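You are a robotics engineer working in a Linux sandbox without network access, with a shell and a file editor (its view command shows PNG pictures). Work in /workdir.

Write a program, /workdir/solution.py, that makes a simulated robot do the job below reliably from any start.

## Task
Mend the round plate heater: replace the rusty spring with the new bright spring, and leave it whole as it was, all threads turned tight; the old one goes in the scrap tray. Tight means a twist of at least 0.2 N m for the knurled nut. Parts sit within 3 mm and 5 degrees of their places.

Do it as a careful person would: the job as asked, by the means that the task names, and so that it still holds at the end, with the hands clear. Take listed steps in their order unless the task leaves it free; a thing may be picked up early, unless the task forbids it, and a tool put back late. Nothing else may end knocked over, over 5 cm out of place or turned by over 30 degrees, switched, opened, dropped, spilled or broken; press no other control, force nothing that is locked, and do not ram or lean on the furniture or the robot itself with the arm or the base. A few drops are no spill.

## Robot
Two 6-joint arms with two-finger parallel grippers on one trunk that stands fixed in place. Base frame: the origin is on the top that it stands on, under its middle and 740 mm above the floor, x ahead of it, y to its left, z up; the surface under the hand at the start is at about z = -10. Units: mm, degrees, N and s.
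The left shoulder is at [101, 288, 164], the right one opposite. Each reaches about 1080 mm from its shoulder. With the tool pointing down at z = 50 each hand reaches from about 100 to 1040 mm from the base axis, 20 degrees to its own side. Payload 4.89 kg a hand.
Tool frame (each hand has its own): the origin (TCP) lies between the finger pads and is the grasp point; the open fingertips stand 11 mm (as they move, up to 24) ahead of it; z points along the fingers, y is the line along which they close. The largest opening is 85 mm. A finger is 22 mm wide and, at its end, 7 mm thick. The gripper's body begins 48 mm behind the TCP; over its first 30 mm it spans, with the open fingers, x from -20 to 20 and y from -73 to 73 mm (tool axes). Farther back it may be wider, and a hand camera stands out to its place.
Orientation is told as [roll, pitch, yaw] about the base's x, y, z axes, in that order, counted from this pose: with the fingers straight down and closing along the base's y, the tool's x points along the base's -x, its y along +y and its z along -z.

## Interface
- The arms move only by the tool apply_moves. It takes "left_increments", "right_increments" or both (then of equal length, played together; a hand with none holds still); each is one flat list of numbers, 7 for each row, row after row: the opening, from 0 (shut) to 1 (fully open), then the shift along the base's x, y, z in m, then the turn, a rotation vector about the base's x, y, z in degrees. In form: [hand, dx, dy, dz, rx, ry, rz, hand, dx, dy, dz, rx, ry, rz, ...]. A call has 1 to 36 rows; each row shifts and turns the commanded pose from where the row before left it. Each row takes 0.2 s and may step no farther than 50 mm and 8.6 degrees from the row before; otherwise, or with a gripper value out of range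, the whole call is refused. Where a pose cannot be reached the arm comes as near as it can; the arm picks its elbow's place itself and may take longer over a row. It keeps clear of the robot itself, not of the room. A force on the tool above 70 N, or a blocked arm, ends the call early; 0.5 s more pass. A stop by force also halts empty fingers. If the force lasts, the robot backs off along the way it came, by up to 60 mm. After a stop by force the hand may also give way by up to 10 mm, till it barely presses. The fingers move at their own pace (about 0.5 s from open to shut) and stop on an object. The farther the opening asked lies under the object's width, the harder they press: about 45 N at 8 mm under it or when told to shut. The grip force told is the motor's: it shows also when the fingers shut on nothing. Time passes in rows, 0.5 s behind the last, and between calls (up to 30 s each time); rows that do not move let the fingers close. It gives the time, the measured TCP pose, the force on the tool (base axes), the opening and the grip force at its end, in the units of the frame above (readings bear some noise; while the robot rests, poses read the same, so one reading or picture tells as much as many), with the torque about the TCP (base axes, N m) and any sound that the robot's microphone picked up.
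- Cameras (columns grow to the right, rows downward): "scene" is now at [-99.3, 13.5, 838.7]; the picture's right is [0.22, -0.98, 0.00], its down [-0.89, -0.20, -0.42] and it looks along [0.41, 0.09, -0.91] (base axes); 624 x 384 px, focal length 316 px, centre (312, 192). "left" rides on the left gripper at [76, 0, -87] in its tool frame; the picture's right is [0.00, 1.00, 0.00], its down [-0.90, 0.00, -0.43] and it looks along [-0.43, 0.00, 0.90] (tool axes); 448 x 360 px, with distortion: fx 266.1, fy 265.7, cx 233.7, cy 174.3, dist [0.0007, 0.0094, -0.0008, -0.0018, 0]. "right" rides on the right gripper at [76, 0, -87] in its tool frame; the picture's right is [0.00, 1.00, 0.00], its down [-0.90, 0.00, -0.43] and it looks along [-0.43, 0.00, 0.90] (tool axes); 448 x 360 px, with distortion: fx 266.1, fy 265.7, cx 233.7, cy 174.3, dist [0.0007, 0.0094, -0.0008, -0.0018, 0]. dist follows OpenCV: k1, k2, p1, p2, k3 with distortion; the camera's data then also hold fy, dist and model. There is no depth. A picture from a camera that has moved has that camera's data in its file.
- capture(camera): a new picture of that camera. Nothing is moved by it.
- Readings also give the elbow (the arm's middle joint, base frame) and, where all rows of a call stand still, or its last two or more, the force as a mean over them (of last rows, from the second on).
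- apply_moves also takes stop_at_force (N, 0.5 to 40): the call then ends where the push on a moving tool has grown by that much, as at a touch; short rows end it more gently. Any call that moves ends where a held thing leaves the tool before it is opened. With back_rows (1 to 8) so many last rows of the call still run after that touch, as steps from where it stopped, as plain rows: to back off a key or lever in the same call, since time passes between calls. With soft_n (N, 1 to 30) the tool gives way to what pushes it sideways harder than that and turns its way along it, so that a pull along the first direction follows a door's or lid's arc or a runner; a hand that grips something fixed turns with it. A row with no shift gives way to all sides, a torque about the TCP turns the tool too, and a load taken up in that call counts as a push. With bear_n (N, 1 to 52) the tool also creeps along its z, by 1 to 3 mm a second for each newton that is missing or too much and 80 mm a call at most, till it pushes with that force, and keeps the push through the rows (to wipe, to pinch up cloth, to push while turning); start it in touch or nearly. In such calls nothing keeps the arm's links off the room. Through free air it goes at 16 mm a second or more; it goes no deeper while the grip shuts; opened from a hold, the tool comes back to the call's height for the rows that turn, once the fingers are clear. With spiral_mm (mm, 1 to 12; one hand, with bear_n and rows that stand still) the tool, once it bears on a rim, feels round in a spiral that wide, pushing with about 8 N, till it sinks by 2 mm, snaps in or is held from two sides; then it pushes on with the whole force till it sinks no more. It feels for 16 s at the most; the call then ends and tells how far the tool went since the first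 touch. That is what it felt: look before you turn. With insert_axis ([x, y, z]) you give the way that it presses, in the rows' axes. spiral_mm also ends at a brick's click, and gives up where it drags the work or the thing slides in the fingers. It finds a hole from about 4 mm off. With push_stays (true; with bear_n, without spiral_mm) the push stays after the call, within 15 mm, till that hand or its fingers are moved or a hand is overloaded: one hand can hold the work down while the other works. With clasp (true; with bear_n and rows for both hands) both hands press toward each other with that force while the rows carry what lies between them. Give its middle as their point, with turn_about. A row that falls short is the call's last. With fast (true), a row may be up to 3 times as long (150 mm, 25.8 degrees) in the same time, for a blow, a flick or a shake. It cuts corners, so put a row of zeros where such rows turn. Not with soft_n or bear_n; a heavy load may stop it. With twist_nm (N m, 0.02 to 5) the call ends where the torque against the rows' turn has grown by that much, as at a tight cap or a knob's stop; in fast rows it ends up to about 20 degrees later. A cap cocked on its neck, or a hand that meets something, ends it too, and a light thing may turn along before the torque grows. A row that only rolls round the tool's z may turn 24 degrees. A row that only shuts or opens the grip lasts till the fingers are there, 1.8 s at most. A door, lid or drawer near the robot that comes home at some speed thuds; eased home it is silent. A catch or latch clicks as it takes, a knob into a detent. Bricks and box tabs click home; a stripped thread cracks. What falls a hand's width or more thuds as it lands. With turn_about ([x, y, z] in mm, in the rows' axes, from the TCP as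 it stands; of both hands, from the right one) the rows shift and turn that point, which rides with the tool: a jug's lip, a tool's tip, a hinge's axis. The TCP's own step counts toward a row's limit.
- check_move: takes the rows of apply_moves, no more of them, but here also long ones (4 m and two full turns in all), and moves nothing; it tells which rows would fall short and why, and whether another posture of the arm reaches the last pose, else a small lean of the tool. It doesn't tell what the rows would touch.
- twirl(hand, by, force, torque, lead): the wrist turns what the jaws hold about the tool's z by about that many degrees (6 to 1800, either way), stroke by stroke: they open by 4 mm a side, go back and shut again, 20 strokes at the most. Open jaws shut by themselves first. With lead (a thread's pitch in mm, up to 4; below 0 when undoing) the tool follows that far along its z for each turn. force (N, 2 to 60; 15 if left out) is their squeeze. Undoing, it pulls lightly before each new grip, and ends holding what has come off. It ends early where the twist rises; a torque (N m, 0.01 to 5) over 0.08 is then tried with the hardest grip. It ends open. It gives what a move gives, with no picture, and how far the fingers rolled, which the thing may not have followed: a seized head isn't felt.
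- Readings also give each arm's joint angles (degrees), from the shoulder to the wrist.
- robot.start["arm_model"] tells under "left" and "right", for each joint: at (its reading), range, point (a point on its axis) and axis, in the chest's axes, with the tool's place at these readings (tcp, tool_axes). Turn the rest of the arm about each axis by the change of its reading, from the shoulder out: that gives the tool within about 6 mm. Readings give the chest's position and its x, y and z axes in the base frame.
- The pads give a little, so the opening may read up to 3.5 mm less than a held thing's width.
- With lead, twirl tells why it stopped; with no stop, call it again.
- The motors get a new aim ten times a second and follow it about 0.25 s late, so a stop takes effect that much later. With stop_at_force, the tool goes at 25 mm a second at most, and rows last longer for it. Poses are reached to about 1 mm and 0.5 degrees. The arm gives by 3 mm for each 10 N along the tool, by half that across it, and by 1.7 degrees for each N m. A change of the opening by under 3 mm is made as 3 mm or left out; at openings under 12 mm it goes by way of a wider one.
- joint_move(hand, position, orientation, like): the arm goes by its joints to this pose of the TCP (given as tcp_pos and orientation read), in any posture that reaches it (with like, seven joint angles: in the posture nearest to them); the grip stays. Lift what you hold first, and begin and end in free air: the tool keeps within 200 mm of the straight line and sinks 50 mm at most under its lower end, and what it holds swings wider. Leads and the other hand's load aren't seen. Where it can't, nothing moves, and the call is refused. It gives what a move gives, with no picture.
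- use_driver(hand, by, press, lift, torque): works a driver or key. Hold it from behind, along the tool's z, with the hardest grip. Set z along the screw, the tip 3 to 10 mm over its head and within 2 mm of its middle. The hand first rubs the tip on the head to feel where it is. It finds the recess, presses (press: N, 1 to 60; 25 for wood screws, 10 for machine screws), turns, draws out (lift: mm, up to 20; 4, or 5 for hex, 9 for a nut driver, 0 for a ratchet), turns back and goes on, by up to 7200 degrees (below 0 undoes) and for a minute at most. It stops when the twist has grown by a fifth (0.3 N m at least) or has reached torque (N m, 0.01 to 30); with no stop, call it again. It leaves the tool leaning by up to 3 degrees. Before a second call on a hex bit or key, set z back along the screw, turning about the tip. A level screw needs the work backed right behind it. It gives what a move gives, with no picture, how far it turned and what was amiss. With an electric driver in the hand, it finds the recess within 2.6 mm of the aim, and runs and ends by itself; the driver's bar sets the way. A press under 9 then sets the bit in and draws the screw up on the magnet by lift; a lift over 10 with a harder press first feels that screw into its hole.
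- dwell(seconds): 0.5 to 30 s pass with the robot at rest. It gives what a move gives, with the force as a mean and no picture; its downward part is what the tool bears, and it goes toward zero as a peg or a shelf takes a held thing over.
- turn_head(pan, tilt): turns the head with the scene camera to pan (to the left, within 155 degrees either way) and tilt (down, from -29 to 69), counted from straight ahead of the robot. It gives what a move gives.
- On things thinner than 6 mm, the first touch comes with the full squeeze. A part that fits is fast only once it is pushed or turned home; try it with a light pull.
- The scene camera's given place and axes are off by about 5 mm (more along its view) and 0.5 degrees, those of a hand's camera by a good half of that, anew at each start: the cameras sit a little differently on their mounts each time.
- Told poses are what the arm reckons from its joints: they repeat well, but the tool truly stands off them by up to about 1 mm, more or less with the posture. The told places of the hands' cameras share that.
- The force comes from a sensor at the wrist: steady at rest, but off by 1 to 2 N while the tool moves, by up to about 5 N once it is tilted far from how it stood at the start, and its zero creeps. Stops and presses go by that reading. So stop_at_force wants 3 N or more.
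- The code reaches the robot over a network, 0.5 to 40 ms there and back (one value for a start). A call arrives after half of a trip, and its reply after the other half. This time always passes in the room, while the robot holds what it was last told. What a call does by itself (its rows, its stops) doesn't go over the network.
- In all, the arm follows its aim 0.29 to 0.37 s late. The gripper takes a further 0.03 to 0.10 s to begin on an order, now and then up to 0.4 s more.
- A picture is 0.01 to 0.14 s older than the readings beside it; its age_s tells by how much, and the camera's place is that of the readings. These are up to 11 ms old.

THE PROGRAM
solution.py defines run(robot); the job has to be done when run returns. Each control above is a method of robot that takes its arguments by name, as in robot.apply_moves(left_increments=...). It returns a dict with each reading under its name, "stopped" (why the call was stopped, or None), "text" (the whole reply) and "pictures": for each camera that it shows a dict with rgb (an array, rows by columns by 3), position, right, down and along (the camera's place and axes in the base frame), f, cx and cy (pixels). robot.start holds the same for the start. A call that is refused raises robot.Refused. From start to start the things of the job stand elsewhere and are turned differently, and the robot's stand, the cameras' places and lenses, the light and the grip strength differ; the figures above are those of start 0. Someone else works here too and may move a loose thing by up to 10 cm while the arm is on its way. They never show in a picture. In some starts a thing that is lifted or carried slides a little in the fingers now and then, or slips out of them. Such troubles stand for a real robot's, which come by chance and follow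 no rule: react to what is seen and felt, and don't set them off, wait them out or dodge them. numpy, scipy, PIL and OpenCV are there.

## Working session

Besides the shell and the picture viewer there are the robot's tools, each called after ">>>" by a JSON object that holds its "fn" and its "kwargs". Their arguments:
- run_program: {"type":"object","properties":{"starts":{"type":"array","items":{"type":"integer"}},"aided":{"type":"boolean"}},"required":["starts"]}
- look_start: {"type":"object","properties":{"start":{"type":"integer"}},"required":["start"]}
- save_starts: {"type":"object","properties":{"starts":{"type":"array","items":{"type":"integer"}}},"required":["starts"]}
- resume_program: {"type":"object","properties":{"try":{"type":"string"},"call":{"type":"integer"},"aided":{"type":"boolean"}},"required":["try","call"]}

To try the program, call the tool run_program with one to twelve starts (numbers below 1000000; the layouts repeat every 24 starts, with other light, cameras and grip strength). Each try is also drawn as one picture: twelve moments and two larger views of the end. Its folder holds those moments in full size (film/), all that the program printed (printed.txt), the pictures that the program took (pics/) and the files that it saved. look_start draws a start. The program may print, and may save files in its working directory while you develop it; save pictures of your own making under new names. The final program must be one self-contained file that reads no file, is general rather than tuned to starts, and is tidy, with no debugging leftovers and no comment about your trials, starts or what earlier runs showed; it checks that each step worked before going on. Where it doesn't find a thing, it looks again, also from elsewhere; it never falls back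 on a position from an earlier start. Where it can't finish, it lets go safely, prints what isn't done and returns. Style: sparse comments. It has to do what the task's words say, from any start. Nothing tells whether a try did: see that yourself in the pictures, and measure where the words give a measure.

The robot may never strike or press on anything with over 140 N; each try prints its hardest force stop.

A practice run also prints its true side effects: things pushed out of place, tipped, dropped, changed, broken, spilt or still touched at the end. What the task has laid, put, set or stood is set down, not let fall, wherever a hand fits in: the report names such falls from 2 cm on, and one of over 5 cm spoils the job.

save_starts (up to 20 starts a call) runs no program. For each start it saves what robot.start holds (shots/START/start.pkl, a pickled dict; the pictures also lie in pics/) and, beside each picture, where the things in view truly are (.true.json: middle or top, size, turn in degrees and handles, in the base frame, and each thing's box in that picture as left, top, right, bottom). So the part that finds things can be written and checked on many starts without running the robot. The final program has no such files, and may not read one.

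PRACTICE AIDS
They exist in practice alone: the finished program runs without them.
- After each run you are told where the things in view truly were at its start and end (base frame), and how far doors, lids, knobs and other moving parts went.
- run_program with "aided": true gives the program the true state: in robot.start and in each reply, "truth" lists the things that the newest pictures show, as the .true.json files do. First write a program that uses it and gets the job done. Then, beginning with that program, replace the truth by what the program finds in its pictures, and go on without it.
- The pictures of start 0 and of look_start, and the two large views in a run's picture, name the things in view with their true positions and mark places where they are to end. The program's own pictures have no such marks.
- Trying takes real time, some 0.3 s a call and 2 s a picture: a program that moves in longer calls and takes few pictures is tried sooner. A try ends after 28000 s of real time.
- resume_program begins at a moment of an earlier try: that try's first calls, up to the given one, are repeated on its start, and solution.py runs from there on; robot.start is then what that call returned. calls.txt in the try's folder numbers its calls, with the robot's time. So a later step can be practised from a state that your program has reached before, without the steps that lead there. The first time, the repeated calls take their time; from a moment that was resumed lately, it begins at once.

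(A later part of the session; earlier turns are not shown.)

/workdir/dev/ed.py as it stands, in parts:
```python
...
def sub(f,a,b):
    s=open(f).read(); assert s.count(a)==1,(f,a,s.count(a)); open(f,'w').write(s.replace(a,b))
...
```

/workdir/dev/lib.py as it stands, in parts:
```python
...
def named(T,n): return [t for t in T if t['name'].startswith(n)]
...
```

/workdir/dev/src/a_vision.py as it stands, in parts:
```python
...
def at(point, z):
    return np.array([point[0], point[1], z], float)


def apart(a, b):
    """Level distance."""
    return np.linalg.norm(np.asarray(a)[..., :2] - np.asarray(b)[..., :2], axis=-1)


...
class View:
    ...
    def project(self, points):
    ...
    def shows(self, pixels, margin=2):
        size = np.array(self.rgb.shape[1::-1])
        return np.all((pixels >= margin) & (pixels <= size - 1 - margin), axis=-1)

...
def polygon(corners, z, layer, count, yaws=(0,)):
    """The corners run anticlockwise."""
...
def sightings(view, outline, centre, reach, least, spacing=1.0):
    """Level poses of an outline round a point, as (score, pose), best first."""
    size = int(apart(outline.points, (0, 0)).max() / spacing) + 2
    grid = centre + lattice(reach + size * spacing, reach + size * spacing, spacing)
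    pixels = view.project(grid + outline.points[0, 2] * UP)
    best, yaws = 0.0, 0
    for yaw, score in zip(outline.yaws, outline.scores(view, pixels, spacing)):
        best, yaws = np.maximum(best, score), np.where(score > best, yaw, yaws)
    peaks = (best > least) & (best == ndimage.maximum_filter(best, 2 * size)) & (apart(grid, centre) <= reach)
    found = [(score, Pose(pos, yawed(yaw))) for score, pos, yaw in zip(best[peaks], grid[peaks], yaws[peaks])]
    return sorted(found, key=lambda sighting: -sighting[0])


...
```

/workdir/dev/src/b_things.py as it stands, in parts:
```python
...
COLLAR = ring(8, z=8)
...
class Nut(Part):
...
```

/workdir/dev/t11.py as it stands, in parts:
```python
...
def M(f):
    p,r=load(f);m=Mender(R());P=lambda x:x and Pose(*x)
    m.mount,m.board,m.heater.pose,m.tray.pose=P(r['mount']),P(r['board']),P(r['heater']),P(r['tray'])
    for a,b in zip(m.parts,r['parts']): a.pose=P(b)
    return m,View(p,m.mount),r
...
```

```bash
cd /workdir/dev && cat t11.py; echo ------; cat lib.py; echo -----; cat ed.py; echo -----; cat build.sh; echo -----; cat wrap.py; echo ----; cat x2.py; echo ----; cat crop.py; ls; ls ../runs | tail -30
```

```text
from lib import *
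class R:
    class Refused(Exception): pass
    start=pickle.load(open('shots/0/start.pkl','rb'))
def M(f):
    p,r=load(f);m=Mender(R());P=lambda x:x and Pose(*x)
    m.mount,m.board,m.heater.pose,m.tray.pose=P(r['mount']),P(r['board']),P(r['heater']),P(r['tray'])
    for a,b in zip(m.parts,r['parts']): a.pose=P(b)
    return m,View(p,m.mount),r
if __name__=='__main__':
  for f in sorted(glob.glob('runs/013_start*/v0[12]*.pkl')+glob.glob('runs/012_start*/v013.pkl')):
    m,v,r=M(f);t=time.time()
    if not m.nuts[0].pose: continue
    S=m.sight(v,m.new,r['hand'][0],180,.85)
    T=[t for t in r['truth'] if t['name']=='bright spring' and t['centre'][2]<m.floor+30]
    print(f[5:-4],'%.1fs'%(time.time()-t),[(t['centre'],t['yaw']+90,t['tilt']) for t in T],*['%s %d %d'%(p.pos.round(),p.yaw,p.lean) for p in S])
------
import sys,glob,pickle,json,os,time
sys.path.insert(0,'/workdir/dev')
from pm import load,sheet
for _f in sorted(glob.glob('/workdir/dev/src/*.py')): exec(compile(open(_f).read(),_f,'exec'))
np.set_printoptions(suppress=True,precision=2,linewidth=200)
def draw(v,outline,pose,sc=1,im=None,col=(255,0,255)):
    if im is None: im=cv2.resize(v.rgb.clip(0,255).astype(np.uint8),None,fx=sc,fy=sc,interpolation=cv2.INTER_CUBIC)
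    if outline is not None:
        for p in (v.project(pose(outline.points))+.5)*sc-.5:
            if 0<=p[0]<im.shape[1]-1 and 0<=p[1]<im.shape[0]-1: im[int(round(p[1])),int(round(p[0]))]=col
    return im
def T0(s): return json.load(open(f'/workdir/shots/{s}/pics/000_scene.true.json'))['things']
def named(T,n): return [t for t in T if t['name'].startswith(n)]
cal9=pickle.load(open('/workdir/dev/cal9.pkl','rb'))
def V9(s,n,rows=200):
    x=cal9[s][0];p,r=load(glob.glob(f'/workdir/runs/009_start{s}/{n}_*')[0]);v=View(p,Pose(x[:3],turn(x[3:])),rows);v.r=r;return v
def H9(s): return Pose(cal9[s][1]-[0,0,82],cal9[s][2])
def rep(S,c):
    hit=[x for x in S if apart(x[1].pos,c)<15];miss=[x for x in S if apart(x[1].pos,c)>=15]
    return ('%.2f e%.1f'%(hit[0][0],apart(hit[0][1].pos,c)) if hit else 'none')+'/%.2f'%(miss[0][0] if miss else 0)
-----
A,B,C,D,E=('/workdir/dev/src/%s.py'%n for n in('a_vision','b_things','c_arm','d_bench','e_job'))
W='/workdir/dev/wrap.py'
def sub(f,a,b):
    s=open(f).read(); assert s.count(a)==1,(f,a,s.count(a)); open(f,'w').write(s.replace(a,b))
def between(f,a,b,new):
    s=open(f).read(); i=s.index(a); j=s.index(b,i+1) if b else len(s); open(f,'w').write(s[:i]+new+s[j:])
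-----
#!/bin/bash
# build.sh final | dev [experiment.py]
cd /workdir
cat dev/src/*.py > solution.py
if [ "$1" = dev ]; then cat dev/wrap.py >> solution.py; [ -n "$2" ] && cat "$2" >> solution.py; fi
python3 -m py_compile solution.py && wc -l solution.py; rm -rf __pycache__
-----


# ---- development logging (not part of the final program)
import pickle as _pk, time as _tm, traceback as _tb
np.set_printoptions(suppress=True, precision=1, linewidth=250)
_LOG = open('log.txt', 'w'); _D = [0]; _N = [0]; _M = [None]; _TRUTH = [[]]; _C = [0]
def _P(*a): print(' ' * _D[0] + ' '.join(map(str, a)), file=_LOG, flush=True)
def _f(x):
    if isinstance(x, Pose):
        return '(%.1f %.1f %.1f|%.1f%s)' % (*x.pos, x.yaw, ' L%.1f' % x.lean if x.lean > .35 else '')
    if isinstance(x, Thing): return x.name
    if isinstance(x, View): return 'v%s' % x.n
    if isinstance(x, (float, np.floating)): return '%.2f' % x
    if isinstance(x, np.ndarray): return '[' + ' '.join('%.1f' % v for v in x.ravel()[:3]) + ']'
    if isinstance(x, (list, tuple)): return '[' + ','.join(_f(v) for v in x[:4]) + ']'
    if isinstance(x, (int, str, bool, np.bool_)) or x is None: return str(x)
    return getattr(x, '__name__', '.')
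def _trace(cls, name):
    old = getattr(cls, name)
    def new(self, *a, **k):
        _M[0] = self
        _P('>', name, *map(_f, a)); _D[0] += 1
        try: r = old(self, *a, **k)
        except Exception as e:
            _D[0] -= 1; _P('!', name, repr(e)); raise
        _D[0] -= 1
        extra = ''
        if a and isinstance(a[0], Thing) and a[0].pose:
            t = a[0]; extra = _f(t.pose)
            key = {'heat': 'round', 'knur': 'knurl', 'brac': 'spring b', 'new ': 'bright', 'rust': 'rusty', 'scra': 'scrap'}.get(t.name[:4], 'x')
            near = sorted((x for x in _TRUTH[0] if x['name'].startswith(key)), key=lambda x: apart(x.get('centre', x.get('top')), t.pose.pos))
            if near and name in ('find', 'sits', 'check_grip'): extra += ' true %s %s/%s' % (near[0].get('centre', near[0].get('top')), near[0]['yaw'], near[0].get('tilt'))
            if name in ('check_grip', 'lift'): extra += ' grip ' + _f(t.grip)
        if name == 'survey': extra = 'mount %s %s heater %s board %s bias %s' % (self.mount.pos, Rotation.from_matrix(self.mount.axes).as_rotvec(degrees=True), _f(self.heater.pose), _f(self.board), _f(self.bias))
        _P('<', name, _f(r) if r is not None else '', extra)
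        return r
    setattr(cls, name, new)
for _n in 'survey scan_room feel_height calibrate find check_heater sits lift park set_down take check_grip unscrew snug take_off pick_rusty scrap put_on screw_on lay_out lower'.split():
    if hasattr(Mender, _n): _trace(Mender, _n)
def _wrapf(name):
    old = globals()[name]
    def new(*a, **k):
        r = old(*a, **k)
        if r and (name == 'fit' or a[3] < 30): _P('.', name, _f(a[0]), 'coils' if isinstance(a[1], Coils) else '', _f(r))
        return r
    globals()[name] = new
_wrapf('fit'); _wrapf('sightings')
_vi = View.__init__
def _vinit(self, *a, **k): _vi(self, *a, **k); self.n = _N[0]
View.__init__ = _vinit
_am = Arm.move
def _amove(self, *steps, **k):
    r = _am(self, *steps, **k)
    _P('m#%d t%.0f' % (_C[0], self.reply['time_s']), *map(_f, steps[-2:]), ''.join('%s=%s ' % (n[:4], v) for n, v in k.items()) + '->', _f(self.pose), 'F', _f(self.reading('wrist_force')), 'T%.2f,%.2f,%.2f w%.1f' % (*self.reading('ft_torque'), self.width), (r or '').replace('stopped in ', '').replace('(left hand): ', '').replace('the force on the tool changed by as much as was asked', 'TOUCH').split('; the comm')[0][:90])
    return r
Arm.move = _amove
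class _Robot:
    def __init__(s, r): s.r = r; s.checks = 0
    def __getattr__(s, n):
        v = getattr(s.r, n)
        if n in ('start', 'Refused'): return v
        def call(**k):
            r = v(**k); _C[0] += 1
            if n == 'check_move' and 'fall short' in r['text']:
                s.checks += 1; print(_C[0], r['text'][:400].replace('\n', ' '), file=open('refused.txt', 'a'))
            if n == 'capture':
                _N[0] += 1; _TRUTH[0] = r.get('truth', []); m = _M[0]
                pp = lambda p: p and (p.pos, p.axes)
                _pk.dump(dict(pictures=r['pictures'], truth=_TRUTH[0], mount=pp(m.mount), bias=pp(m.bias), hand=pp(m.arm.pose), board=pp(m.board), heater=pp(m.heater.pose), tray=pp(m.tray.pose),
                              parts=[pp(p.pose) for p in m.parts], load=m.load and m.parts.index(m.load), grip=m.load and pp(m.load.grip)), open('v%03d.pkl' % _N[0], 'wb'))
            return r
        return call
_run = run
def run(robot):
    t0 = _tm.time(); r = _Robot(robot)
    try: (globals().get('_experiment') or _run)(r)
    except Exception: _P(_tb.format_exc()); print(_tb.format_exc()[-150:])
    print('real %.0f s, %d calls, %d pictures, %d refusals' % (_tm.time() - t0, _C[0], _N[0], r.checks))
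----
def _restore(robot):
    m = Mender(robot); _M[0] = m
    m.mount, m.board, m.heater.pose, m.tray.pose = Pose([-2.405042261928455, 0.5332953732531223, 5.914613530699194], np.array([[0.9999918588700537, -8.749312673637995e-05, -0.004034171360691053], [7.426767764653075e-05, 0.9999946233102595, -0.003278389068488858], [0.004034436506713547, 0.003278062770159251, 0.9999864887219968]])), Pose([317.97089938281357, 70.19524277139345, 4.900000000000006], np.array([[0.9766427427637955, 0.21486961862210938, 0.0], [-0.21486961862210938, 0.9766427427637955, 0.0], [0.0, 0.0, 1.0]])), Pose([343.82696342660097, 90.9153502379726, 4.900000000000006], np.array([[-0.7907855777188467, -0.6120932690953768, 0.0], [0.6120932690953756, -0.7907855777188475, 0.0], [0.0, 0.0, 0.9999999999999977]])), Pose([109.54193740160706, 95.47609798608295, -4.099999999999994], np.array([[0.26642101246100086, -0.963856754979315, 0.0], [0.963856754979315, 0.26642101246100086, 0.0], [0.0, 0.0, 1.0]]))
    m.bias = Pose([0.7254874792075157, 0.36030928599154777, 0.0], np.array([[0.9998569568343731, 0.01691348189776223, 0.0], [-0.01691348189776219, 0.9998569568343733, 0.0], [0.0, 0.0, 0.9999999999999998]]))
    for a, b in zip(m.parts, [Pose([219.72297389189634, 82.12009827220167, 133.7585110087322], np.array([[0.9999999481009586, -1.1288820039993207e-06, -0.0003221751171390101], [1.917289100601791e-06, 0.9999970057256171, 0.002447148570143748], [0.00032217138991632764, -0.002447149060841923, 0.9999969538288953]])), Pose([316.2451686091134, -37.5504193980643, 12.701958983714654], np.array([[0.3332623517359037, 0.9428339471993127, -0.0005940740841585435], [-0.9428325190182871, 0.33326288097317797, 0.0016411115401886746], [0.0017452785120286103, 1.3191673906472545e-05, 0.999998476913287]])), Pose([457.0628296041839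, 152.6982534759787, 13.000526017135055], np.array([[0.5196425477806337, 0.854366838350197, 0.005378481527260295], [-0.8543820021190377, 0.5196439753463569, 0.0012382815907198855], [-0.0017369487945018847, -0.0052387416162924545, 0.999984769181592]])), Pose([343.82696342660097, 90.9153502379726, 83.89999999999982], np.array([[-0.7907855777188467, -0.6120932690953768, 0.0], [0.6120932690953756, -0.7907855777188475, 0.0], [0.0, 0.0, 0.9999999999999977]])), Pose([104.5062518476277, 96.66230831877851, 23.005070774693216], np.array([[1.0, 0.0, 0.0], [0.0, 1.0, 0.0], [0.0, 0.0, 1.0]])), Pose([336.82279578014374, 39.3892244804484, 48.89999999999893], np.array([[-0.7907855777188255, -0.6120932690953684, 0.0], [0.6120932690953578, -0.7907855777188344, 0.0], [0.0, 0.0, 0.9999999999999755]])), Pose([391.95198111443733, 110.61262600253826, 48.89999999999893], np.array([[-0.7907855777188255, -0.6120932690953684, 0.0], [0.6120932690953578, -0.7907855777188344, 0.0], [0.0, 0.0, 0.9999999999999755]])), Pose([302.7061133852214, 122.74420023093175, 48.899999999999544], np.array([[-0.7907855777188391, -0.6120932690953736, 0.0], [0.612093269095369, -0.7907855777188427, 0.0], [0.0, 0.0, 0.9999999999999897]]))]): a.pose = b
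    m.green[:] = True
    return m
def _true(part, key):
    return min((x for x in _TRUTH[0] if x['name'].startswith(key)), key=lambda x: apart(x['centre'], part.pose.pos))
def _experiment(robot):
    m = _restore(robot); nut = m.nuts[0]
    for k in range(7):
      try:
        m.free_hand()
        m.look(nut.pose.pos, [50]); t = _true(nut, 'knur'); print(t['centre'], t['tilt'], end=' -> ')
        nut.pose = Pose(t['centre'], yawed(0, 180))
        m.lift(nut); m.park(nut)
        for y, a in ((0, 50), (60, 0), (-70, 50), (130, -40)):
            m.look(nut.pose.pos, [a], yaw=y + 20 * k)
        t = _true(nut, 'knur'); print(nut.pose.pos, round(heading(nut.pose.axes[:, 2])), t['centre'], t['yaw'], t['tilt'], end=' -> ')
        nut.pose.pos = np.array(t['centre'])
        m.lift(nut); m.park(nut)
        m.look(nut.pose.pos, [50]); t = _true(nut, 'knur'); print(t['centre'], t['tilt'])
        nut = m.nuts[k % 3]
      except Trouble as e: print(e)
----
# crop.py name size scale files... : crops round the truth of the nearest thing of that name
from lib import *
n,size,sc=sys.argv[1],int(sys.argv[2]),float(sys.argv[3]);ims=[];names=[]
for f in sys.argv[4:]:
    p,r=load(f);m=r.get('mount');v=View(p,m and Pose(*m))
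    T=sorted(named(r['truth'],n),key=lambda t:apart(t['centre'],r['hand'][0]))
    if not T: continue
    im=cv2.getRectSubPix(np.ascontiguousarray(p['rgb']),(size,size),tuple(map(float,v.project(np.array(T[0]['centre'])))))
    ims.append(cv2.resize(im,None,fx=sc,fy=sc,interpolation=cv2.INTER_CUBIC));names.append(f[5:-4].replace('start','')+' t%s'%T[0]['tilt'])
sheet(ims,min(len(ims),max(1,int(1500/size/sc))),names=names)
aided1.py
base.py
build.sh
cal9.pkl
crop.py
ed.py
lay.py
lg.sh
lib.py
mkres.py
mont.py
pm.py
sm.py
src
t1.py
t10.py
t11.py
t12.py
t13.py
t2.py
t3.py
t4.py
t5.py
t6.py
t7.py
t8.py
t9.py
vis.py
wrap.py
x1.py
x2.py
012_start9
013_start11
013_start9
014_start11
015_start11
015_start12
015_start2036
015_start6
016_start0
016_start12
017_start0
017_start12
017_start17
017_start6
018_start0
019_start0
020_start100
020_start101
020_start103
020_start104
020_start105
020_start106
020_start107
020_start109
020_start110
020_start97
020_start98
020_start99
021_start107
022_start107
```

```bash
cd /workdir && cat runs/022_start107/log.txt | cut -c1-200 | head -120; ls runs/022_start107 | head -80
```

```text
m#1 t512 (213.2 68.8 154.9|-87.5) pace=25 -> (213.2 68.9 154.8|-87.5) F [1.3 0.8 1.0] T-0.13,0.15,-0.02 w85.1 
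m#3 t514 (259.3 51.5 154.9|-37.7) 85 -> (259.3 51.5 154.6|-37.8) F [0.7 0.3 0.7] T-0.05,0.06,-0.02 w85.1 
> lift knurled nut
 m#10 t517 (202.0 121.9 154.9|-17.7 L25.0) 42 -> (202.5 122.7 155.0|-17.8 L25.2) F [1.4 -0.1 1.1] T0.12,0.12,-0.01 w42.2 
 > lower (202.0 121.9 34.4|-17.7 L25.0)
  m#11 t522 (202.0 121.9 42.4|-17.7 L25.0) pace=5 stop=4 -> (201.9 122.0 42.9|-17.8 L25.2) F [1.1 0.0 1.5] T0.10,0.14,-0.03 w42.2 
  m#12 t523 (202.0 121.9 34.4|-17.7 L25.0) pace=2 stop=4 -> (201.8 122.4 34.5|-17.8 L25.2) F [1.2 -0.1 1.2] T0.12,0.12,-0.01 w42.2 
 < lower 0.10 
 m#13 t525 0 -> (201.8 122.3 34.6|-17.8 L25.2) F [1.0 -0.3 1.9] T0.11,0.10,-0.01 w25.6 
 m#14 t527 (202.0 121.9 55.4|-17.7 L25.0) pace=5 stop=10 -> (201.9 122.4 55.7|-17.8 L25.1) F [1.1 0.1 0.4] T0.08,0.08,-0.04 w25.6 
 m#15 t528 (202.0 121.9 154.9|-17.7 L25.0) pace=25 -> (202.2 122.2 155.3|-17.8 L25.1) F [1.4 0.1 0.3] T0.07,0.12,-0.03 w25.6 
< lift  (211.5 119.2 133.8|-0.0) grip (-0.3 0.0 -23.6|16.1 L25.2)
> park knurled nut
 > set_down knurled nut [220.1 81.5 4.9]
  m#28 t533 (202.0 121.9 154.9|-17.7 L25.0) (210.1 62.5 154.9|-117.7 L64.8) -> (210.4 62.4 154.9|-118.0 L64.6) F [-0.4 2.4 0.7] T-0.27,0.00,-0.17 w25.6 
  > lower (210.1 62.5 27.7|-117.7 L64.8)
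   m#29 t538 (210.1 62.5 35.7|-117.7 L64.8) pace=5 stop=4 -> (210.3 62.6 35.7|-117.9 L64.8) F [-0.7 2.4 0.7] T-0.26,0.00,-0.18 w25.6 
   m#30 t540 (210.1 62.5 15.7|-117.7 L64.8) pace=2 stop=4 -> (210.3 62.3 28.1|-117.9 L64.8) F [-0.7 2.2 2.1] T-0.23,-0.05,-0.16 w25.6 row 7 TOUCH
  < lower 0.40 
  m#31 t541 37.60 -> (210.3 62.4 28.1|-117.9 L64.8) F [-0.5 1.9 1.5] T-0.26,0.01,-0.13 w37.1 
  m#32 t543 (210.1 62.5 154.9|-117.7 L64.8) pace=25 -> (210.0 62.8 155.2|-117.9 L64.7) F [-0.7 1.9 1.1] T-0.22,-0.02,-0.16 w37.1 
 < set_down  (220.4 81.3 18.3|-118.1 L90.0)
< park  (220.4 81.3 18.3|-118.1 L90.0)
m#34 t548 (270.4 81.3 154.9|0.0) 85 -> (270.3 81.5 154.7|0.1) F [0.7 0.2 0.8] T-0.06,0.06,-0.03 w84.8 
m#37 t551 (220.4 81.3 154.9|60.0) 85 -> (220.5 81.5 154.4|60.1 L0.4) F [1.2 0.4 0.7] T-0.06,0.13,-0.02 w84.8 
m#40 t555 (237.5 34.3 154.9|-70.0) 85 -> (238.0 34.6 154.4|-70.0) F [1.1 0.6 1.1] T-0.10,0.13,-0.01 w84.8 
m#43 t561 (234.0 43.7 154.9|110.0) 85 -> (234.4 43.8 154.7|110.1) F [1.1 0.0 0.9] T-0.01,0.11,-0.02 w84.8 
> lift knurled nut
 m#46 t568 (223.8 95.8 154.9|-118.1 L25.0) 42 -> (223.8 95.5 154.6|-118.3 L25.2) F [1.3 -0.4 0.3] T0.07,0.07,-0.15 w41.6 
 > lower (223.8 95.8 32.4|-118.1 L25.0)
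  m#47 t573 (223.8 95.8 40.4|-118.1 L25.0) pace=5 stop=4 -> (224.0 95.6 40.3|-118.3 L25.2) F [1.5 -0.2 0.3] T0.04,0.11,-0.15 w41.6 
  m#48 t575 (223.8 95.8 32.4|-118.1 L25.0) pace=2 stop=4 -> (223.9 95.5 32.1|-118.3 L25.2) F [1.2 0.0 0.5] T0.04,0.08,-0.13 w41.6 
 < lower -0.30 
 m#49 t576 0 -> (223.9 95.6 32.2|-118.3 L25.2) F [1.9 -0.1 0.2] T0.03,0.14,-0.16 w24.0 
 m#50 t578 (223.8 95.8 53.4|-118.1 L25.0) pace=5 stop=10 -> (224.0 95.9 53.2|-118.3 L25.2) F [1.5 -0.3 -0.6] T0.05,0.14,-0.16 w24.0 
 m#51 t580 (223.8 95.8 154.9|-118.1 L25.0) pace=25 -> (223.5 96.2 154.5|-118.3 L25.2) F [1.2 -0.3 -0.5] T0.06,0.10,-0.14 w24.0 
< lift  (216.8 83.6 139.4|-118.1 L90.0) grip (6.5 0.0 -19.7|-7.6 L64.8)
> park knurled nut
 > set_down knurled nut [220.1 81.5 4.9]
  m#53 t583 (223.8 95.8 154.9|-118.1 L25.0) (213.0 68.2 154.9|-118.1 L64.8) -> (213.5 68.1 155.5|-118.0 L64.5) F [-0.8 2.1 0.8] T-0.25,-0.03,-0.19 w24.0 
  > lower (213.0 68.2 27.2|-118.1 L64.8)
   m#54 t588 (213.0 68.2 35.2|-118.1 L64.8) pace=5 stop=4 -> (213.7 68.5 35.3|-117.9 L64.5) F [-0.8 2.2 1.1] T-0.30,-0.02,-0.19 w24.0 
   m#55 t590 (213.0 68.2 15.2|-118.1 L64.8) pace=2 stop=4 -> (213.0 68.1 27.1|-118.0 L64.5) F [-0.5 2.1 2.3] T-0.27,-0.01,-0.19 w24.0 row 7 TOUCH
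  < lower -0.08 
  m#56 t591 36.00 -> (213.0 68.1 27.0|-118.0 L64.5) F [-0.5 2.2 1.4] T-0.27,-0.01,-0.17 w35.8 
  m#57 t593 (213.0 68.2 154.9|-118.1 L64.8) pace=25 -> (212.9 68.6 154.5|-118.0 L64.4) F [-0.6 1.8 1.2] T-0.22,-0.02,-0.14 w35.8 
 < set_down  (220.0 81.4 12.7|-135.8)
< park  (220.0 81.4 12.7|-135.8)
m#59 t597 (259.6 50.8 154.9|-37.7) 85 -> (259.4 51.2 155.0|-37.7) F [1.1 0.8 0.9] T-0.11,0.13,-0.03 w85.1 
m#61 t598 (259.6 50.8 154.9|-37.7) pace=25 -> (259.4 51.2 155.0|-37.7) F [1.1 0.3 1.1] T-0.06,0.13,-0.02 w85.1 
m#63 t599 (259.6 50.8 154.9|-37.7) 85 -> (259.4 51.2 155.0|-37.7) F [0.8 0.7 1.1] T-0.12,0.07,-0.03 w85.1 
> lift knurled nut
 m#66 t602 (212.5 87.8 154.9|-37.7 L25.0) 42 -> (212.8 87.9 155.3|-37.8 L25.0) F [1.5 -0.1 0.3] T0.10,0.07,-0.06 w41.6 
 > lower (212.5 87.8 34.4|-37.7 L25.0)
  m#67 t607 (212.5 87.8 42.4|-37.7 L25.0) pace=5 stop=4 -> (212.9 88.0 42.7|-37.8 L25.0) F [1.6 -0.4 1.0] T0.17,0.13,-0.05 w41.6 
  m#68 t608 (212.5 87.8 34.4|-37.7 L25.0) pace=2 stop=4 -> (212.6 88.1 34.1|-37.8 L25.0) F [1.3 -0.3 1.1] T0.15,0.10,-0.06 w41.6 
 < lower -0.30 
 m#69 t610 0 -> (212.4 88.1 34.3|-37.8 L25.2) F [1.2 -0.5 1.7] T0.18,0.15,-0.04 w25.3 
 m#70 t611 (212.5 87.8 55.4|-37.7 L25.0) pace=5 stop=10 -> (212.7 88.1 55.1|-37.8 L25.1) F [1.4 -0.3 -0.1] T0.14,0.07,-0.05 w25.3 
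 m#71 t613 (212.5 87.8 154.9|-37.7 L25.0) pace=25 -> (212.7 88.4 155.3|-37.8 L25.1) F [1.3 -0.3 -0.1] T0.14,0.08,-0.05 w25.3 
< lift  (220.3 82.5 134.2|0.0) grip (-0.2 0.0 -23.2|35.0 L25.0)
> park knurled nut
 > set_down knurled nut [220.1 81.5 4.9]
  m#82 t617 (212.5 87.8 154.9|-37.7 L25.0) (210.3 62.8 154.9|-117.7 L65.0) -> (210.0 63.2 154.6|-117.8 L64.9) F [-0.8 2.2 0.6] T-0.24,-0.04,-0.19 w25.3 
  > lower (210.3 62.8 27.5|-117.7 L65.0)
   m#83 t622 (210.3 62.8 35.5|-117.7 L65.0) pace=5 stop=4 -> (210.2 62.8 35.6|-117.7 L64.9) F [-0.7 1.9 1.1] T-0.28,-0.02,-0.16 w25.3 
   m#84 t624 (210.3 62.8 15.5|-117.7 L65.0) pace=2 stop=4 -> (210.5 62.6 26.2|-117.8 L64.9) F [-0.3 2.0 2.6] T-0.27,0.00,-0.15 w24.0 row 8 TOUCH
  < lower -1.29 
  m#85 t626 36.00 -> (210.5 62.6 26.1|-117.8 L64.9) F [-0.6 2.0 1.8] T-0.30,0.01,-0.15 w35.8 
  m#86 t627 (210.3 62.8 154.9|-117.7 L65.0) pace=25 -> (209.9 63.4 155.2|-117.8 L64.8) F [-0.8 2.1 1.2] T-0.22,-0.06,-0.18 w35.8 
 < set_down  (220.3 81.3 16.6|-117.9 L89.9)
< park  (220.3 81.3 16.6|-117.9 L89.9)
m#88 t633 (267.3 98.4 154.9|20.0) 85 -> (267.4 98.6 154.8|19.8) F [0.7 0.1 0.8] T-0.04,0.07,-0.03 w85.1 
m#91 t635 (220.3 81.3 154.9|80.0) 85 -> (220.1 81.1 154.6|80.1 L0.5) F [1.1 0.5 1.1] T-0.08,0.11,-0.02 w85.1 
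m#94 t640 (252.5 42.9 154.9|-50.0) 85 -> (252.3 43.2 154.9|-49.9) F [0.7 0.7 0.9] T-0.12,0.07,-0.03 w85.1 
m#97 t645 (255.0 61.3 154.9|150.0) 85 -> (255.3 61.5 155.4|150.0) F [1.0 -0.4 1.2] T0.05,0.10,-0.02 w85.1 
> lift knurled nut
 m#100 t649 (226.8 94.8 154.9|-118.0 L25.0) 42 -> (227.1 95.1 155.1|-117.9 L25.2) F [1.5 -0.3 0.1] T0.05,0.13,-0.16 w42.2 
 > lower (226.8 94.8 32.4|-118.0 L25.0)
  m#101 t654 (226.8 94.8 40.4|-118.0 L25.0) pace=5 stop=4 -> (227.5 95.2 41.0|-117.9 L25.2) F [1.1 -0.2 0.5] T0.06,0.07,-0.12 w41.9 
  m#102 t656 (226.8 94.8 32.4|-118.0 L25.0) pace=2 stop=4 -> (227.4 95.2 32.5|-117.9 L25.2) F [1.6 0.0 0.2] T0.01,0.15,-0.14 w41.9 
 < lower 0.10 
 m#103 t657 0 -> (227.3 95.3 32.6|-117.9 L25.2) F [1.2 0.1 0.5] T0.05,0.11,-0.13 w24.0 
 m#104 t659 (226.8 94.8 53.4|-118.0 L25.0) pace=5 stop=10 -> (226.9 95.3 53.5|-117.9 L25.2) F [1.3 0.1 -0.6] T-0.01,0.10,-0.14 w24.0 
 m#105 t660 (226.8 94.8 154.9|-118.0 L25.0) pace=25 -> (227.0 95.4 154.9|-117.9 L25.2) F [1.4 -0.2 -0.5] T0.04,0.11,-0.14 w24.0 
< lift  (219.9 82.0 139.4|-117.9 L89.9) grip (7.1 0.0 -20.5|-18.3 L64.9)
> park knurled nut
 > set_down knurled nut [220.1 81.5 4.9]
  m#107 t664 (226.8 94.8 154.9|-118.0 L25.0) (212.8 67.8 154.9|-118.0 L64.9) -> (213.2 67.9 155.1|-117.9 L64.8) F [-0.8 2.1 0.5] T-0.22,-0.05,-0.20 w24.0 
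  > lower (212.8 67.8 28.0|-118.0 L64.9)
   m#108 t669 (212.8 67.8 36.0|-118.0 L64.9) pace=5 stop=4 -> (213.3 67.5 35.5|-117.9 L64.7) F [-0.2 2.2 1.0] T-0.29,0.02,-0.10 w24.0 
   m#109 t671 (212.8 67.8 16.0|-118.0 L64.9) pace=2 stop=4 -> (213.2 67.9 28.0|-117.8 L64.8) F [-0.5 1.8 2.0] T-0.24,-0.01,-0.13 w24.0 row 7 TOUCH
  < lower -0.00 
  m#110 t672 36.00 -> (213.2 67.9 27.9|-117.8 L64.8) F [-0.5 2.0 1.5] T-0.28,0.00,-0.14 w35.8 
  m#111 t674 (212.8 67.8 154.9|-118.0 L64.9) pace=25 -> (212.8 67.9 155.2|-117.9 L64.7) F [-0.7 1.9 1.3] T-0.24,-0.03,-0.18 w35.8 
 < set_down  (220.4 81.6 12.9|-155.7)
< park  (220.4 81.6 12.9|-155.7)
m#113 t678 (260.0 51.0 154.9|-37.7) 85 -> (260.2 51.2 155.2|-37.7) F [1.0 -0.1 1.0] T0.01,0.13,-0.01 w85.1 
m#115 t679 (260.0 51.0 154.9|-37.7) pace=25 -> (260.2 51.2 155.2|-37.7) F [1.3 0.0 1.0] T-0.01,0.16,-0.02 w85.1 
m#117 t681 (355.8 -68.2 154.9|-37.7) 85 -> (355.7 -68.4 154.8|-37.7) F [1.2 0.6 1.2] T-0.10,0.14,-0.01 w85.1 
> lift knurled nut
 m#120 t684 (306.0 -33.1 154.9|-17.7 L25.0) 42 -> (306.0 -33.1 155.0|-17.5 L25.2) F [1.6 -0.3 1.3] T0.14,0.18,0.00 w41.9 
 > lower (306.0 -33.1 34.4|-17.7 L25.0)
  m#121 t690 (306.0 -33.1 42.4|-17.7 L25.0) pace=5 stop=4 -> (306.0 -32.8 42.6|-17.5 L25.2) F [1.2 0.0 1.4] T0.11,0.13,0.00 w41.9 
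  m#122 t691 (306.0 -33.1 34.4|-17.7 L25.0) pace=2 stop=4 -> (306.0 -33.0 35.0|-17.5 L25.2) F [1.3 -0.3 1.5] T0.13,0.14,0.00 w41.9 
 < lower 0.60 
 m#123 t693 0 -> (306.0 -32.9 35.1|-17.5 L25.2) F [1.3 0.3 2.2] T0.13,0.14,-0.01 w25.6 
 m#124 t694 (306.0 -33.1 55.4|-17.7 L25.0) pace=5 stop=10 -> (306.1 -32.7 55.1|-17.5 L25.2) F [1.6 -0.2 0.7] T0.11,0.17,-0.02 w25.6 
 m#125 t696 (306.0 -33.1 154.9|-17.7 L25.0) pace=25 -> (306.1 -32.8 154.8|-17.5 L25.1) F [1.5 -0.2 0.4] T0.11,0.13,-0.01 w25.6 
< lift  (315.1 -35.7 132.8|-0.0) grip (-0.8 0.0 -23.9|15.8 L25.2)
> park knurled nut
 > set_down knurled nut [316.7 -38.1 4.9]
  m#131 t700 (306.0 -33.1 154.9|-17.7 L25.0) (321.4 -59.6 154.9|-77.7 L64.8) -> (321.5 -59.7 155.0|-77.6 L64.5) F [-0.6 2.6 0.3] T-0.34,-0.03,-0.01 w25.6 
  > lower (321.4 -59.6 27.4|-77.7 L64.8)
   m#132 t705 (321.4 -59.6 35.4|-77.7 L64.8) pace=5 stop=4 -> (321.3 -59.4 35.7|-77.6 L64.6) F [-0.8 1.8 0.6] T-0.33,-0.05,-0.05 w25.6 
   m#133 t707 (321.4 -59.6 15.4|-77.7 L64.8) pace=2 stop=4 -> (321.2 -59.3 27.0|-77.6 L64.5) F [-1.2 2.5 0.5] T-0.35,-0.09,-0.09 w25.3 row 7 TOUCH
  < lower -0.39 
  m#134 t708 37.30 -> (321.2 -59.3 27.1|-77.6 L64.5) F [-1.1 2.2 0.8] T-0.31,-0.08,-0.08 w37.1 
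  m#135 t710 (321.4 -59.6 154.9|-77.7 L64.8) pace=25 -> (321.2 -59.4 155.7|-77.7 L64.6) F [-0.8 2.4 0.5] T-0.28,-0.02,-0.04 w37.1 
 < set_down  (316.5 -37.9 17.4|-77.7 L89.7)
calls.txt
film
film.png
log.txt
pics
printed.txt
refused.txt
solution.py
v001.pkl
v002.pkl
v003.pkl
v004.pkl
v005.pkl
v006.pkl
v007.pkl
v008.pkl
v009.pkl
v010.pkl
v011.pkl
v012.pkl
v013.pkl
v014.pkl
v015.pkl
v016.pkl
v017.pkl
v018.pkl
v019.pkl
v020.pkl
v021.pkl
v022.pkl
v023.pkl
v024.pkl
v025.pkl
v026.pkl
v027.pkl
v028.pkl
v029.pkl
v030.pkl
v031.pkl
v032.pkl
v033.pkl
v034.pkl
v035.pkl
v036.pkl
v037.pkl
v038.pkl
v039.pkl
v040.pkl
v041.pkl
```

```bash
cd /workdir/dev && python3 - <<'E'
from ed import *
sub(A,"""    peaks = (best > least) & (best == ndimage.maximum_filter(best, 2 * size)) & (apart(grid, centre) <= reach)
""","""    best *= apart(grid, centre) <= reach
    peaks = (best > least) & (best == ndimage.maximum_filter(best, 2 * size))
""")
E
cat > t14.py <<'E'
from t11 import *
TEE=lambda layer,z: polygon([(8,-13),(8,13),(-3,13),(-3,8),(-8,8),(-8,-8),(-3,-8),(-3,-13)],z,layer,7,range(0,360,6))
rows=[]
fs=sorted(glob.glob('runs/022*/v*.pkl')+glob.glob('runs/020_start107/v*.pkl')+glob.glob('runs/020_start10[0135]/v0[345]*.pkl')+glob.glob('runs/020_start9[789]/v0[345]*.pkl'))
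for f in fs:
    m,v,r=M(f)
    if not m.mount: continue
    for t in named(r['truth'],'knur'):
        c=np.array(t['centre'])
        if c[2]>m.floor+16 or apart(c,v.camera.pos)>130 or not v.shows(v.project(c),25): continue
        ringS=sightings(v,Nut.outlines[0],at(c,m.floor+8),5,0.1)
        col=sightings(v,COLLAR,ringS[0][1].pos,2,0.0) if ringS else []
        out=[]
        for layer in ('any','ungreen'):
            S=sightings(v,TEE(layer,0),at(c,m.floor+13),6,0.05)
            out.append('%.2f e%.1f y%d'%(S[0][0],apart(S[0][1].pos,c),S[0][1].yaw) if S else '-')
        rows.append((round(t['tilt']/90),apart(c,v.camera.pos),f[5:-4],'ring %.2f e%.1f'%(ringS[0][0],apart(ringS[0][1].pos,c)) if ringS else 'ring -','col %.2f'%col[0][0] if col else '-',out,t['yaw']))
for r in sorted(rows): print(r[0],'%3d'%r[1],*r[2:])
E
cd .. && python3 dev/t14.py > /tmp/o.txt; wc -l /tmp/o.txt; grep -v '^0' /tmp/o.txt; grep '^0' /tmp/o.txt | awk 'NR%4==0'
```

```text
112 /tmp/o.txt
1  20 022_start107/v002 ring 0.32 e1.4 col 0.35 ['0.50 e1.0 y59', '0.67 e1.0 y59'] -28.0
1  20 022_start107/v004 ring 0.38 e5.0 col 0.36 ['0.54 e1.0 y59', '0.73 e1.0 y59'] -28.0
1  22 022_start107/v010 ring 0.33 e2.0 col 0.30 ['0.42 e5.0 y-120', '0.71 e1.0 y-120'] -29.0
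1  23 022_start107/v008 ring 0.35 e4.5 col 0.56 ['0.50 e1.0 y-120', '0.69 e1.0 y-120'] -29.0
1  23 022_start107/v025 ring 0.37 e4.1 col 0.41 ['0.59 e1.0 y59', '0.67 e1.0 y66'] -27.0
1  23 022_start107/v039 ring 0.39 e5.0 col 0.05 ['0.55 e1.0 y102', '0.69 e1.0 y102'] -168.0
1  23 022_start107/v027 ring 0.36 e4.5 col 0.45 ['0.58 e1.4 y59', '0.68 e1.0 y59'] -27.0
1  23 022_start107/v019 ring 0.38 e4.2 col 0.54 ['0.52 e1.0 y-138', '0.73 e1.0 y-138'] -48.0
1  23 022_start107/v021 ring 0.35 e3.6 col 0.38 ['0.48 e1.0 y-138', '0.72 e1.0 y-138'] -48.0
1  23 022_start107/v037 ring 0.34 e3.0 col 0.30 ['0.61 e1.0 y102', '0.71 e1.0 y102'] -168.0
1  23 022_start107/v033 ring 0.34 e5.0 col 0.49 ['0.43 e1.0 y42', '0.70 e1.0 y42'] 132.0
1  24 022_start107/v014 ring 0.40 e4.1 col 0.37 ['0.49 e1.4 y-78', '0.76 e1.0 y-78'] 11.0
1  24 022_start107/v016 ring 0.43 e3.2 col 0.44 ['0.54 e0.0 y-78', '0.78 e0.0 y-78'] 11.0
1  25 022_start107/v031 ring 0.39 e5.0 col 0.51 ['0.51 e0.0 y42', '0.65 e1.0 y42'] 132.0
1  72 022_start107/v015 ring 0.48 e2.8 col 0.28 ['0.38 e4.2 y-78', '0.76 e3.2 y-78'] 11.0
1  73 022_start107/v020 ring 0.36 e5.0 col 0.52 ['0.49 e2.0 y-144', '0.76 e1.0 y-138'] -48.0
1  73 022_start107/v003 ring 0.42 e4.1 col 0.12 ['0.57 e2.2 y59', '0.76 e2.8 y59'] -28.0
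1  73 022_start107/v026 ring 0.32 e3.6 col 0.49 ['0.58 e1.0 y59', '0.73 e1.0 y66'] -27.0
1  73 022_start107/v038 ring 0.32 e4.5 col 0.50 ['0.63 e0.0 y102', '0.73 e1.0 y102'] -168.0
1  74 022_start107/v009 ring 0.40 e3.2 col 0.48 ['0.40 e2.8 y-120', '0.70 e2.8 y-120'] -29.0
1  75 022_start107/v032 ring 0.39 e3.2 col 0.37 ['0.46 e2.2 y42', '0.72 e1.4 y42'] 132.0
1 112 022_start107/v017 ring 0.37 e4.5 col 0.38 ['0.49 e3.6 y-84', '0.77 e2.2 y-84'] 11.0
1 112 022_start107/v022 ring 0.42 e4.5 col 0.12 ['0.55 e3.6 y-132', '0.78 e3.6 y-138'] -48.0
1 113 022_start107/v034 ring 0.32 e2.0 col 0.32 ['0.34 e5.4 y48', '0.70 e5.4 y48'] 132.0
1 113 022_start107/v028 ring 0.38 e1.0 col 0.32 ['0.45 e4.5 y66', '0.73 e4.2 y66'] -27.0
1 114 022_start107/v011 ring 0.38 e4.2 col 0.53 ['0.59 e1.0 y-120', '0.79 e1.0 y-120'] -29.0
1 114 022_start107/v040 ring 0.37 e2.0 col 0.45 ['0.42 e4.1 y108', '0.70 e4.0 y108'] -168.0
1 115 022_start107/v005 ring 0.35 e5.0 col 0.35 ['0.40 e2.2 y59', '0.70 e3.0 y66'] -28.0
2  22 022_start107/v012 ring 0.92 e0.0 col 0.54 ['0.29 e5.0 y-36', '0.58 e5.0 y0'] -5.0
2  22 020_start107/v043 ring 0.93 e0.0 col 0.52 ['0.28 e4.2 y54', '0.53 e4.5 y150'] -11.0
2  23 022_start107/v041 ring 0.92 e0.0 col 0.59 ['0.31 e5.0 y-36', '0.59 e5.0 y30'] -145.0
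2  23 022_start107/v030 ring 0.88 e0.0 col 0.57 ['0.30 e4.5 y-66', '0.58 e5.0 y-54'] -70.0
2  23 022_start107/v024 ring 0.90 e0.0 col 0.55 ['0.31 e5.0 y-36', '0.57 e5.0 y-36'] -5.0
2  24 022_start107/v023 ring 0.88 e0.0 col 0.59 ['0.28 e5.7 y-42', '0.57 e4.0 y-90'] -70.0
2  24 020_start107/v049 ring 0.93 e1.4 col 0.57 ['0.35 e5.0 y-54', '0.61 e4.1 y0'] -11.0
2  24 020_start107/v047 ring 0.94 e0.0 col 0.69 ['0.35 e5.0 y-48', '0.59 e3.6 y-30'] -11.0
2  24 020_start107/v045 ring 0.89 e0.0 col 0.39 ['0.27 e3.6 y-24', '0.51 e4.2 y42'] -11.0
2  26 022_start107/v001 ring 0.93 e1.0 col 0.40 ['0.31 e5.7 y-90', '0.59 e4.0 y-90'] -11.0
2  36 020_start107/v042 ring 0.89 e0.0 col 0.56 ['0.27 e5.4 y-66', '0.54 e5.1 y90'] -11.0
2  73 020_start107/v046 ring 0.93 e1.0 col 0.71 ['0.35 e4.5 y-18', '0.54 e3.6 y-30'] -11.0
2  73 020_start107/v048 ring 0.90 e1.4 col 0.56 ['0.35 e0.0 y162', '0.53 e4.5 y-108'] -11.0
2  73 020_start107/v044 ring 0.92 e1.0 col 0.78 ['0.33 e3.6 y42', '0.58 e4.1 y59'] -11.0
0  23 022_start107/v006 ring 0.93 e0.0 col 0.04 ['0.32 e4.5 y-30', '0.59 e4.5 y-30'] 40.0
0  23 022_start107/v035 ring 0.90 e1.4 col 0.04 ['0.28 e5.8 y18', '0.58 e5.0 y-132'] 65.0
0  25 020_start101/v046 ring 0.95 e0.0 col 0.02 ['0.25 e5.7 y36', '0.55 e5.1 y168'] 60.0
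0  26 020_start99/v041 ring 0.90 e0.0 col 0.02 ['0.29 e4.0 y-96', '0.55 e5.0 y150'] 63.0
0  26 020_start105/v044 ring 0.90 e0.0 col 0.02 ['0.29 e4.1 y0', '0.54 e6.0 y90'] 40.0
0  28 020_start103/v056 ring 0.91 e1.0 col 0.05 ['0.27 e5.0 y-30', '0.56 e5.0 y-150'] 88.0
0  29 020_start97/v038 ring 0.93 e1.0 col 0.06 ['0.28 e4.0 y96', '0.57 e4.5 y30'] 37.0
0  74 020_start100/v040 ring 0.93 e1.0 col 0.05 ['0.32 e5.8 y-24', '0.61 e5.0 y-120'] 135.0
0  75 020_start99/v040 ring 0.96 e0.0 col 0.07 ['0.32 e3.2 y-66', '0.58 e5.1 y-162'] 63.0
0  76 020_start101/v035 ring 0.94 e0.0 col 0.14 ['0.29 e5.1 y0', '0.60 e5.4 y59'] 69.0
0  77 020_start98/v040 ring 0.97 e0.0 col 0.09 ['0.27 e5.8 y30', '0.60 e4.2 y-48'] 39.0
0  78 020_start97/v047 ring 0.96 e0.0 col 0.06 ['0.25 e5.1 y162', '0.58 e4.5 y-102'] 56.0
0  80 020_start99/v031 ring 0.96 e0.0 col 0.00 ['0.27 e5.8 y18', '0.58 e5.0 y30'] 76.0
0 101 020_start100/v032 ring 0.97 e1.0 col 0.03 ['0.37 e4.5 y0', '0.60 e6.0 y18'] 121.0
0 113 020_start103/v040 ring 0.97 e0.0 col 0.08 ['0.31 e5.0 y-108', '0.60 e5.0 y108'] 88.0
0 124 020_start97/v030 ring 0.95 e1.0 col 0.14 ['0.27 e4.2 y-90', '0.61 e5.7 y-30'] 37.0
0 128 020_start99/v034 ring 0.94 e0.0 col 0.04 ['0.32 e5.1 y-66', '0.61 e4.5 y132'] 76.0
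```

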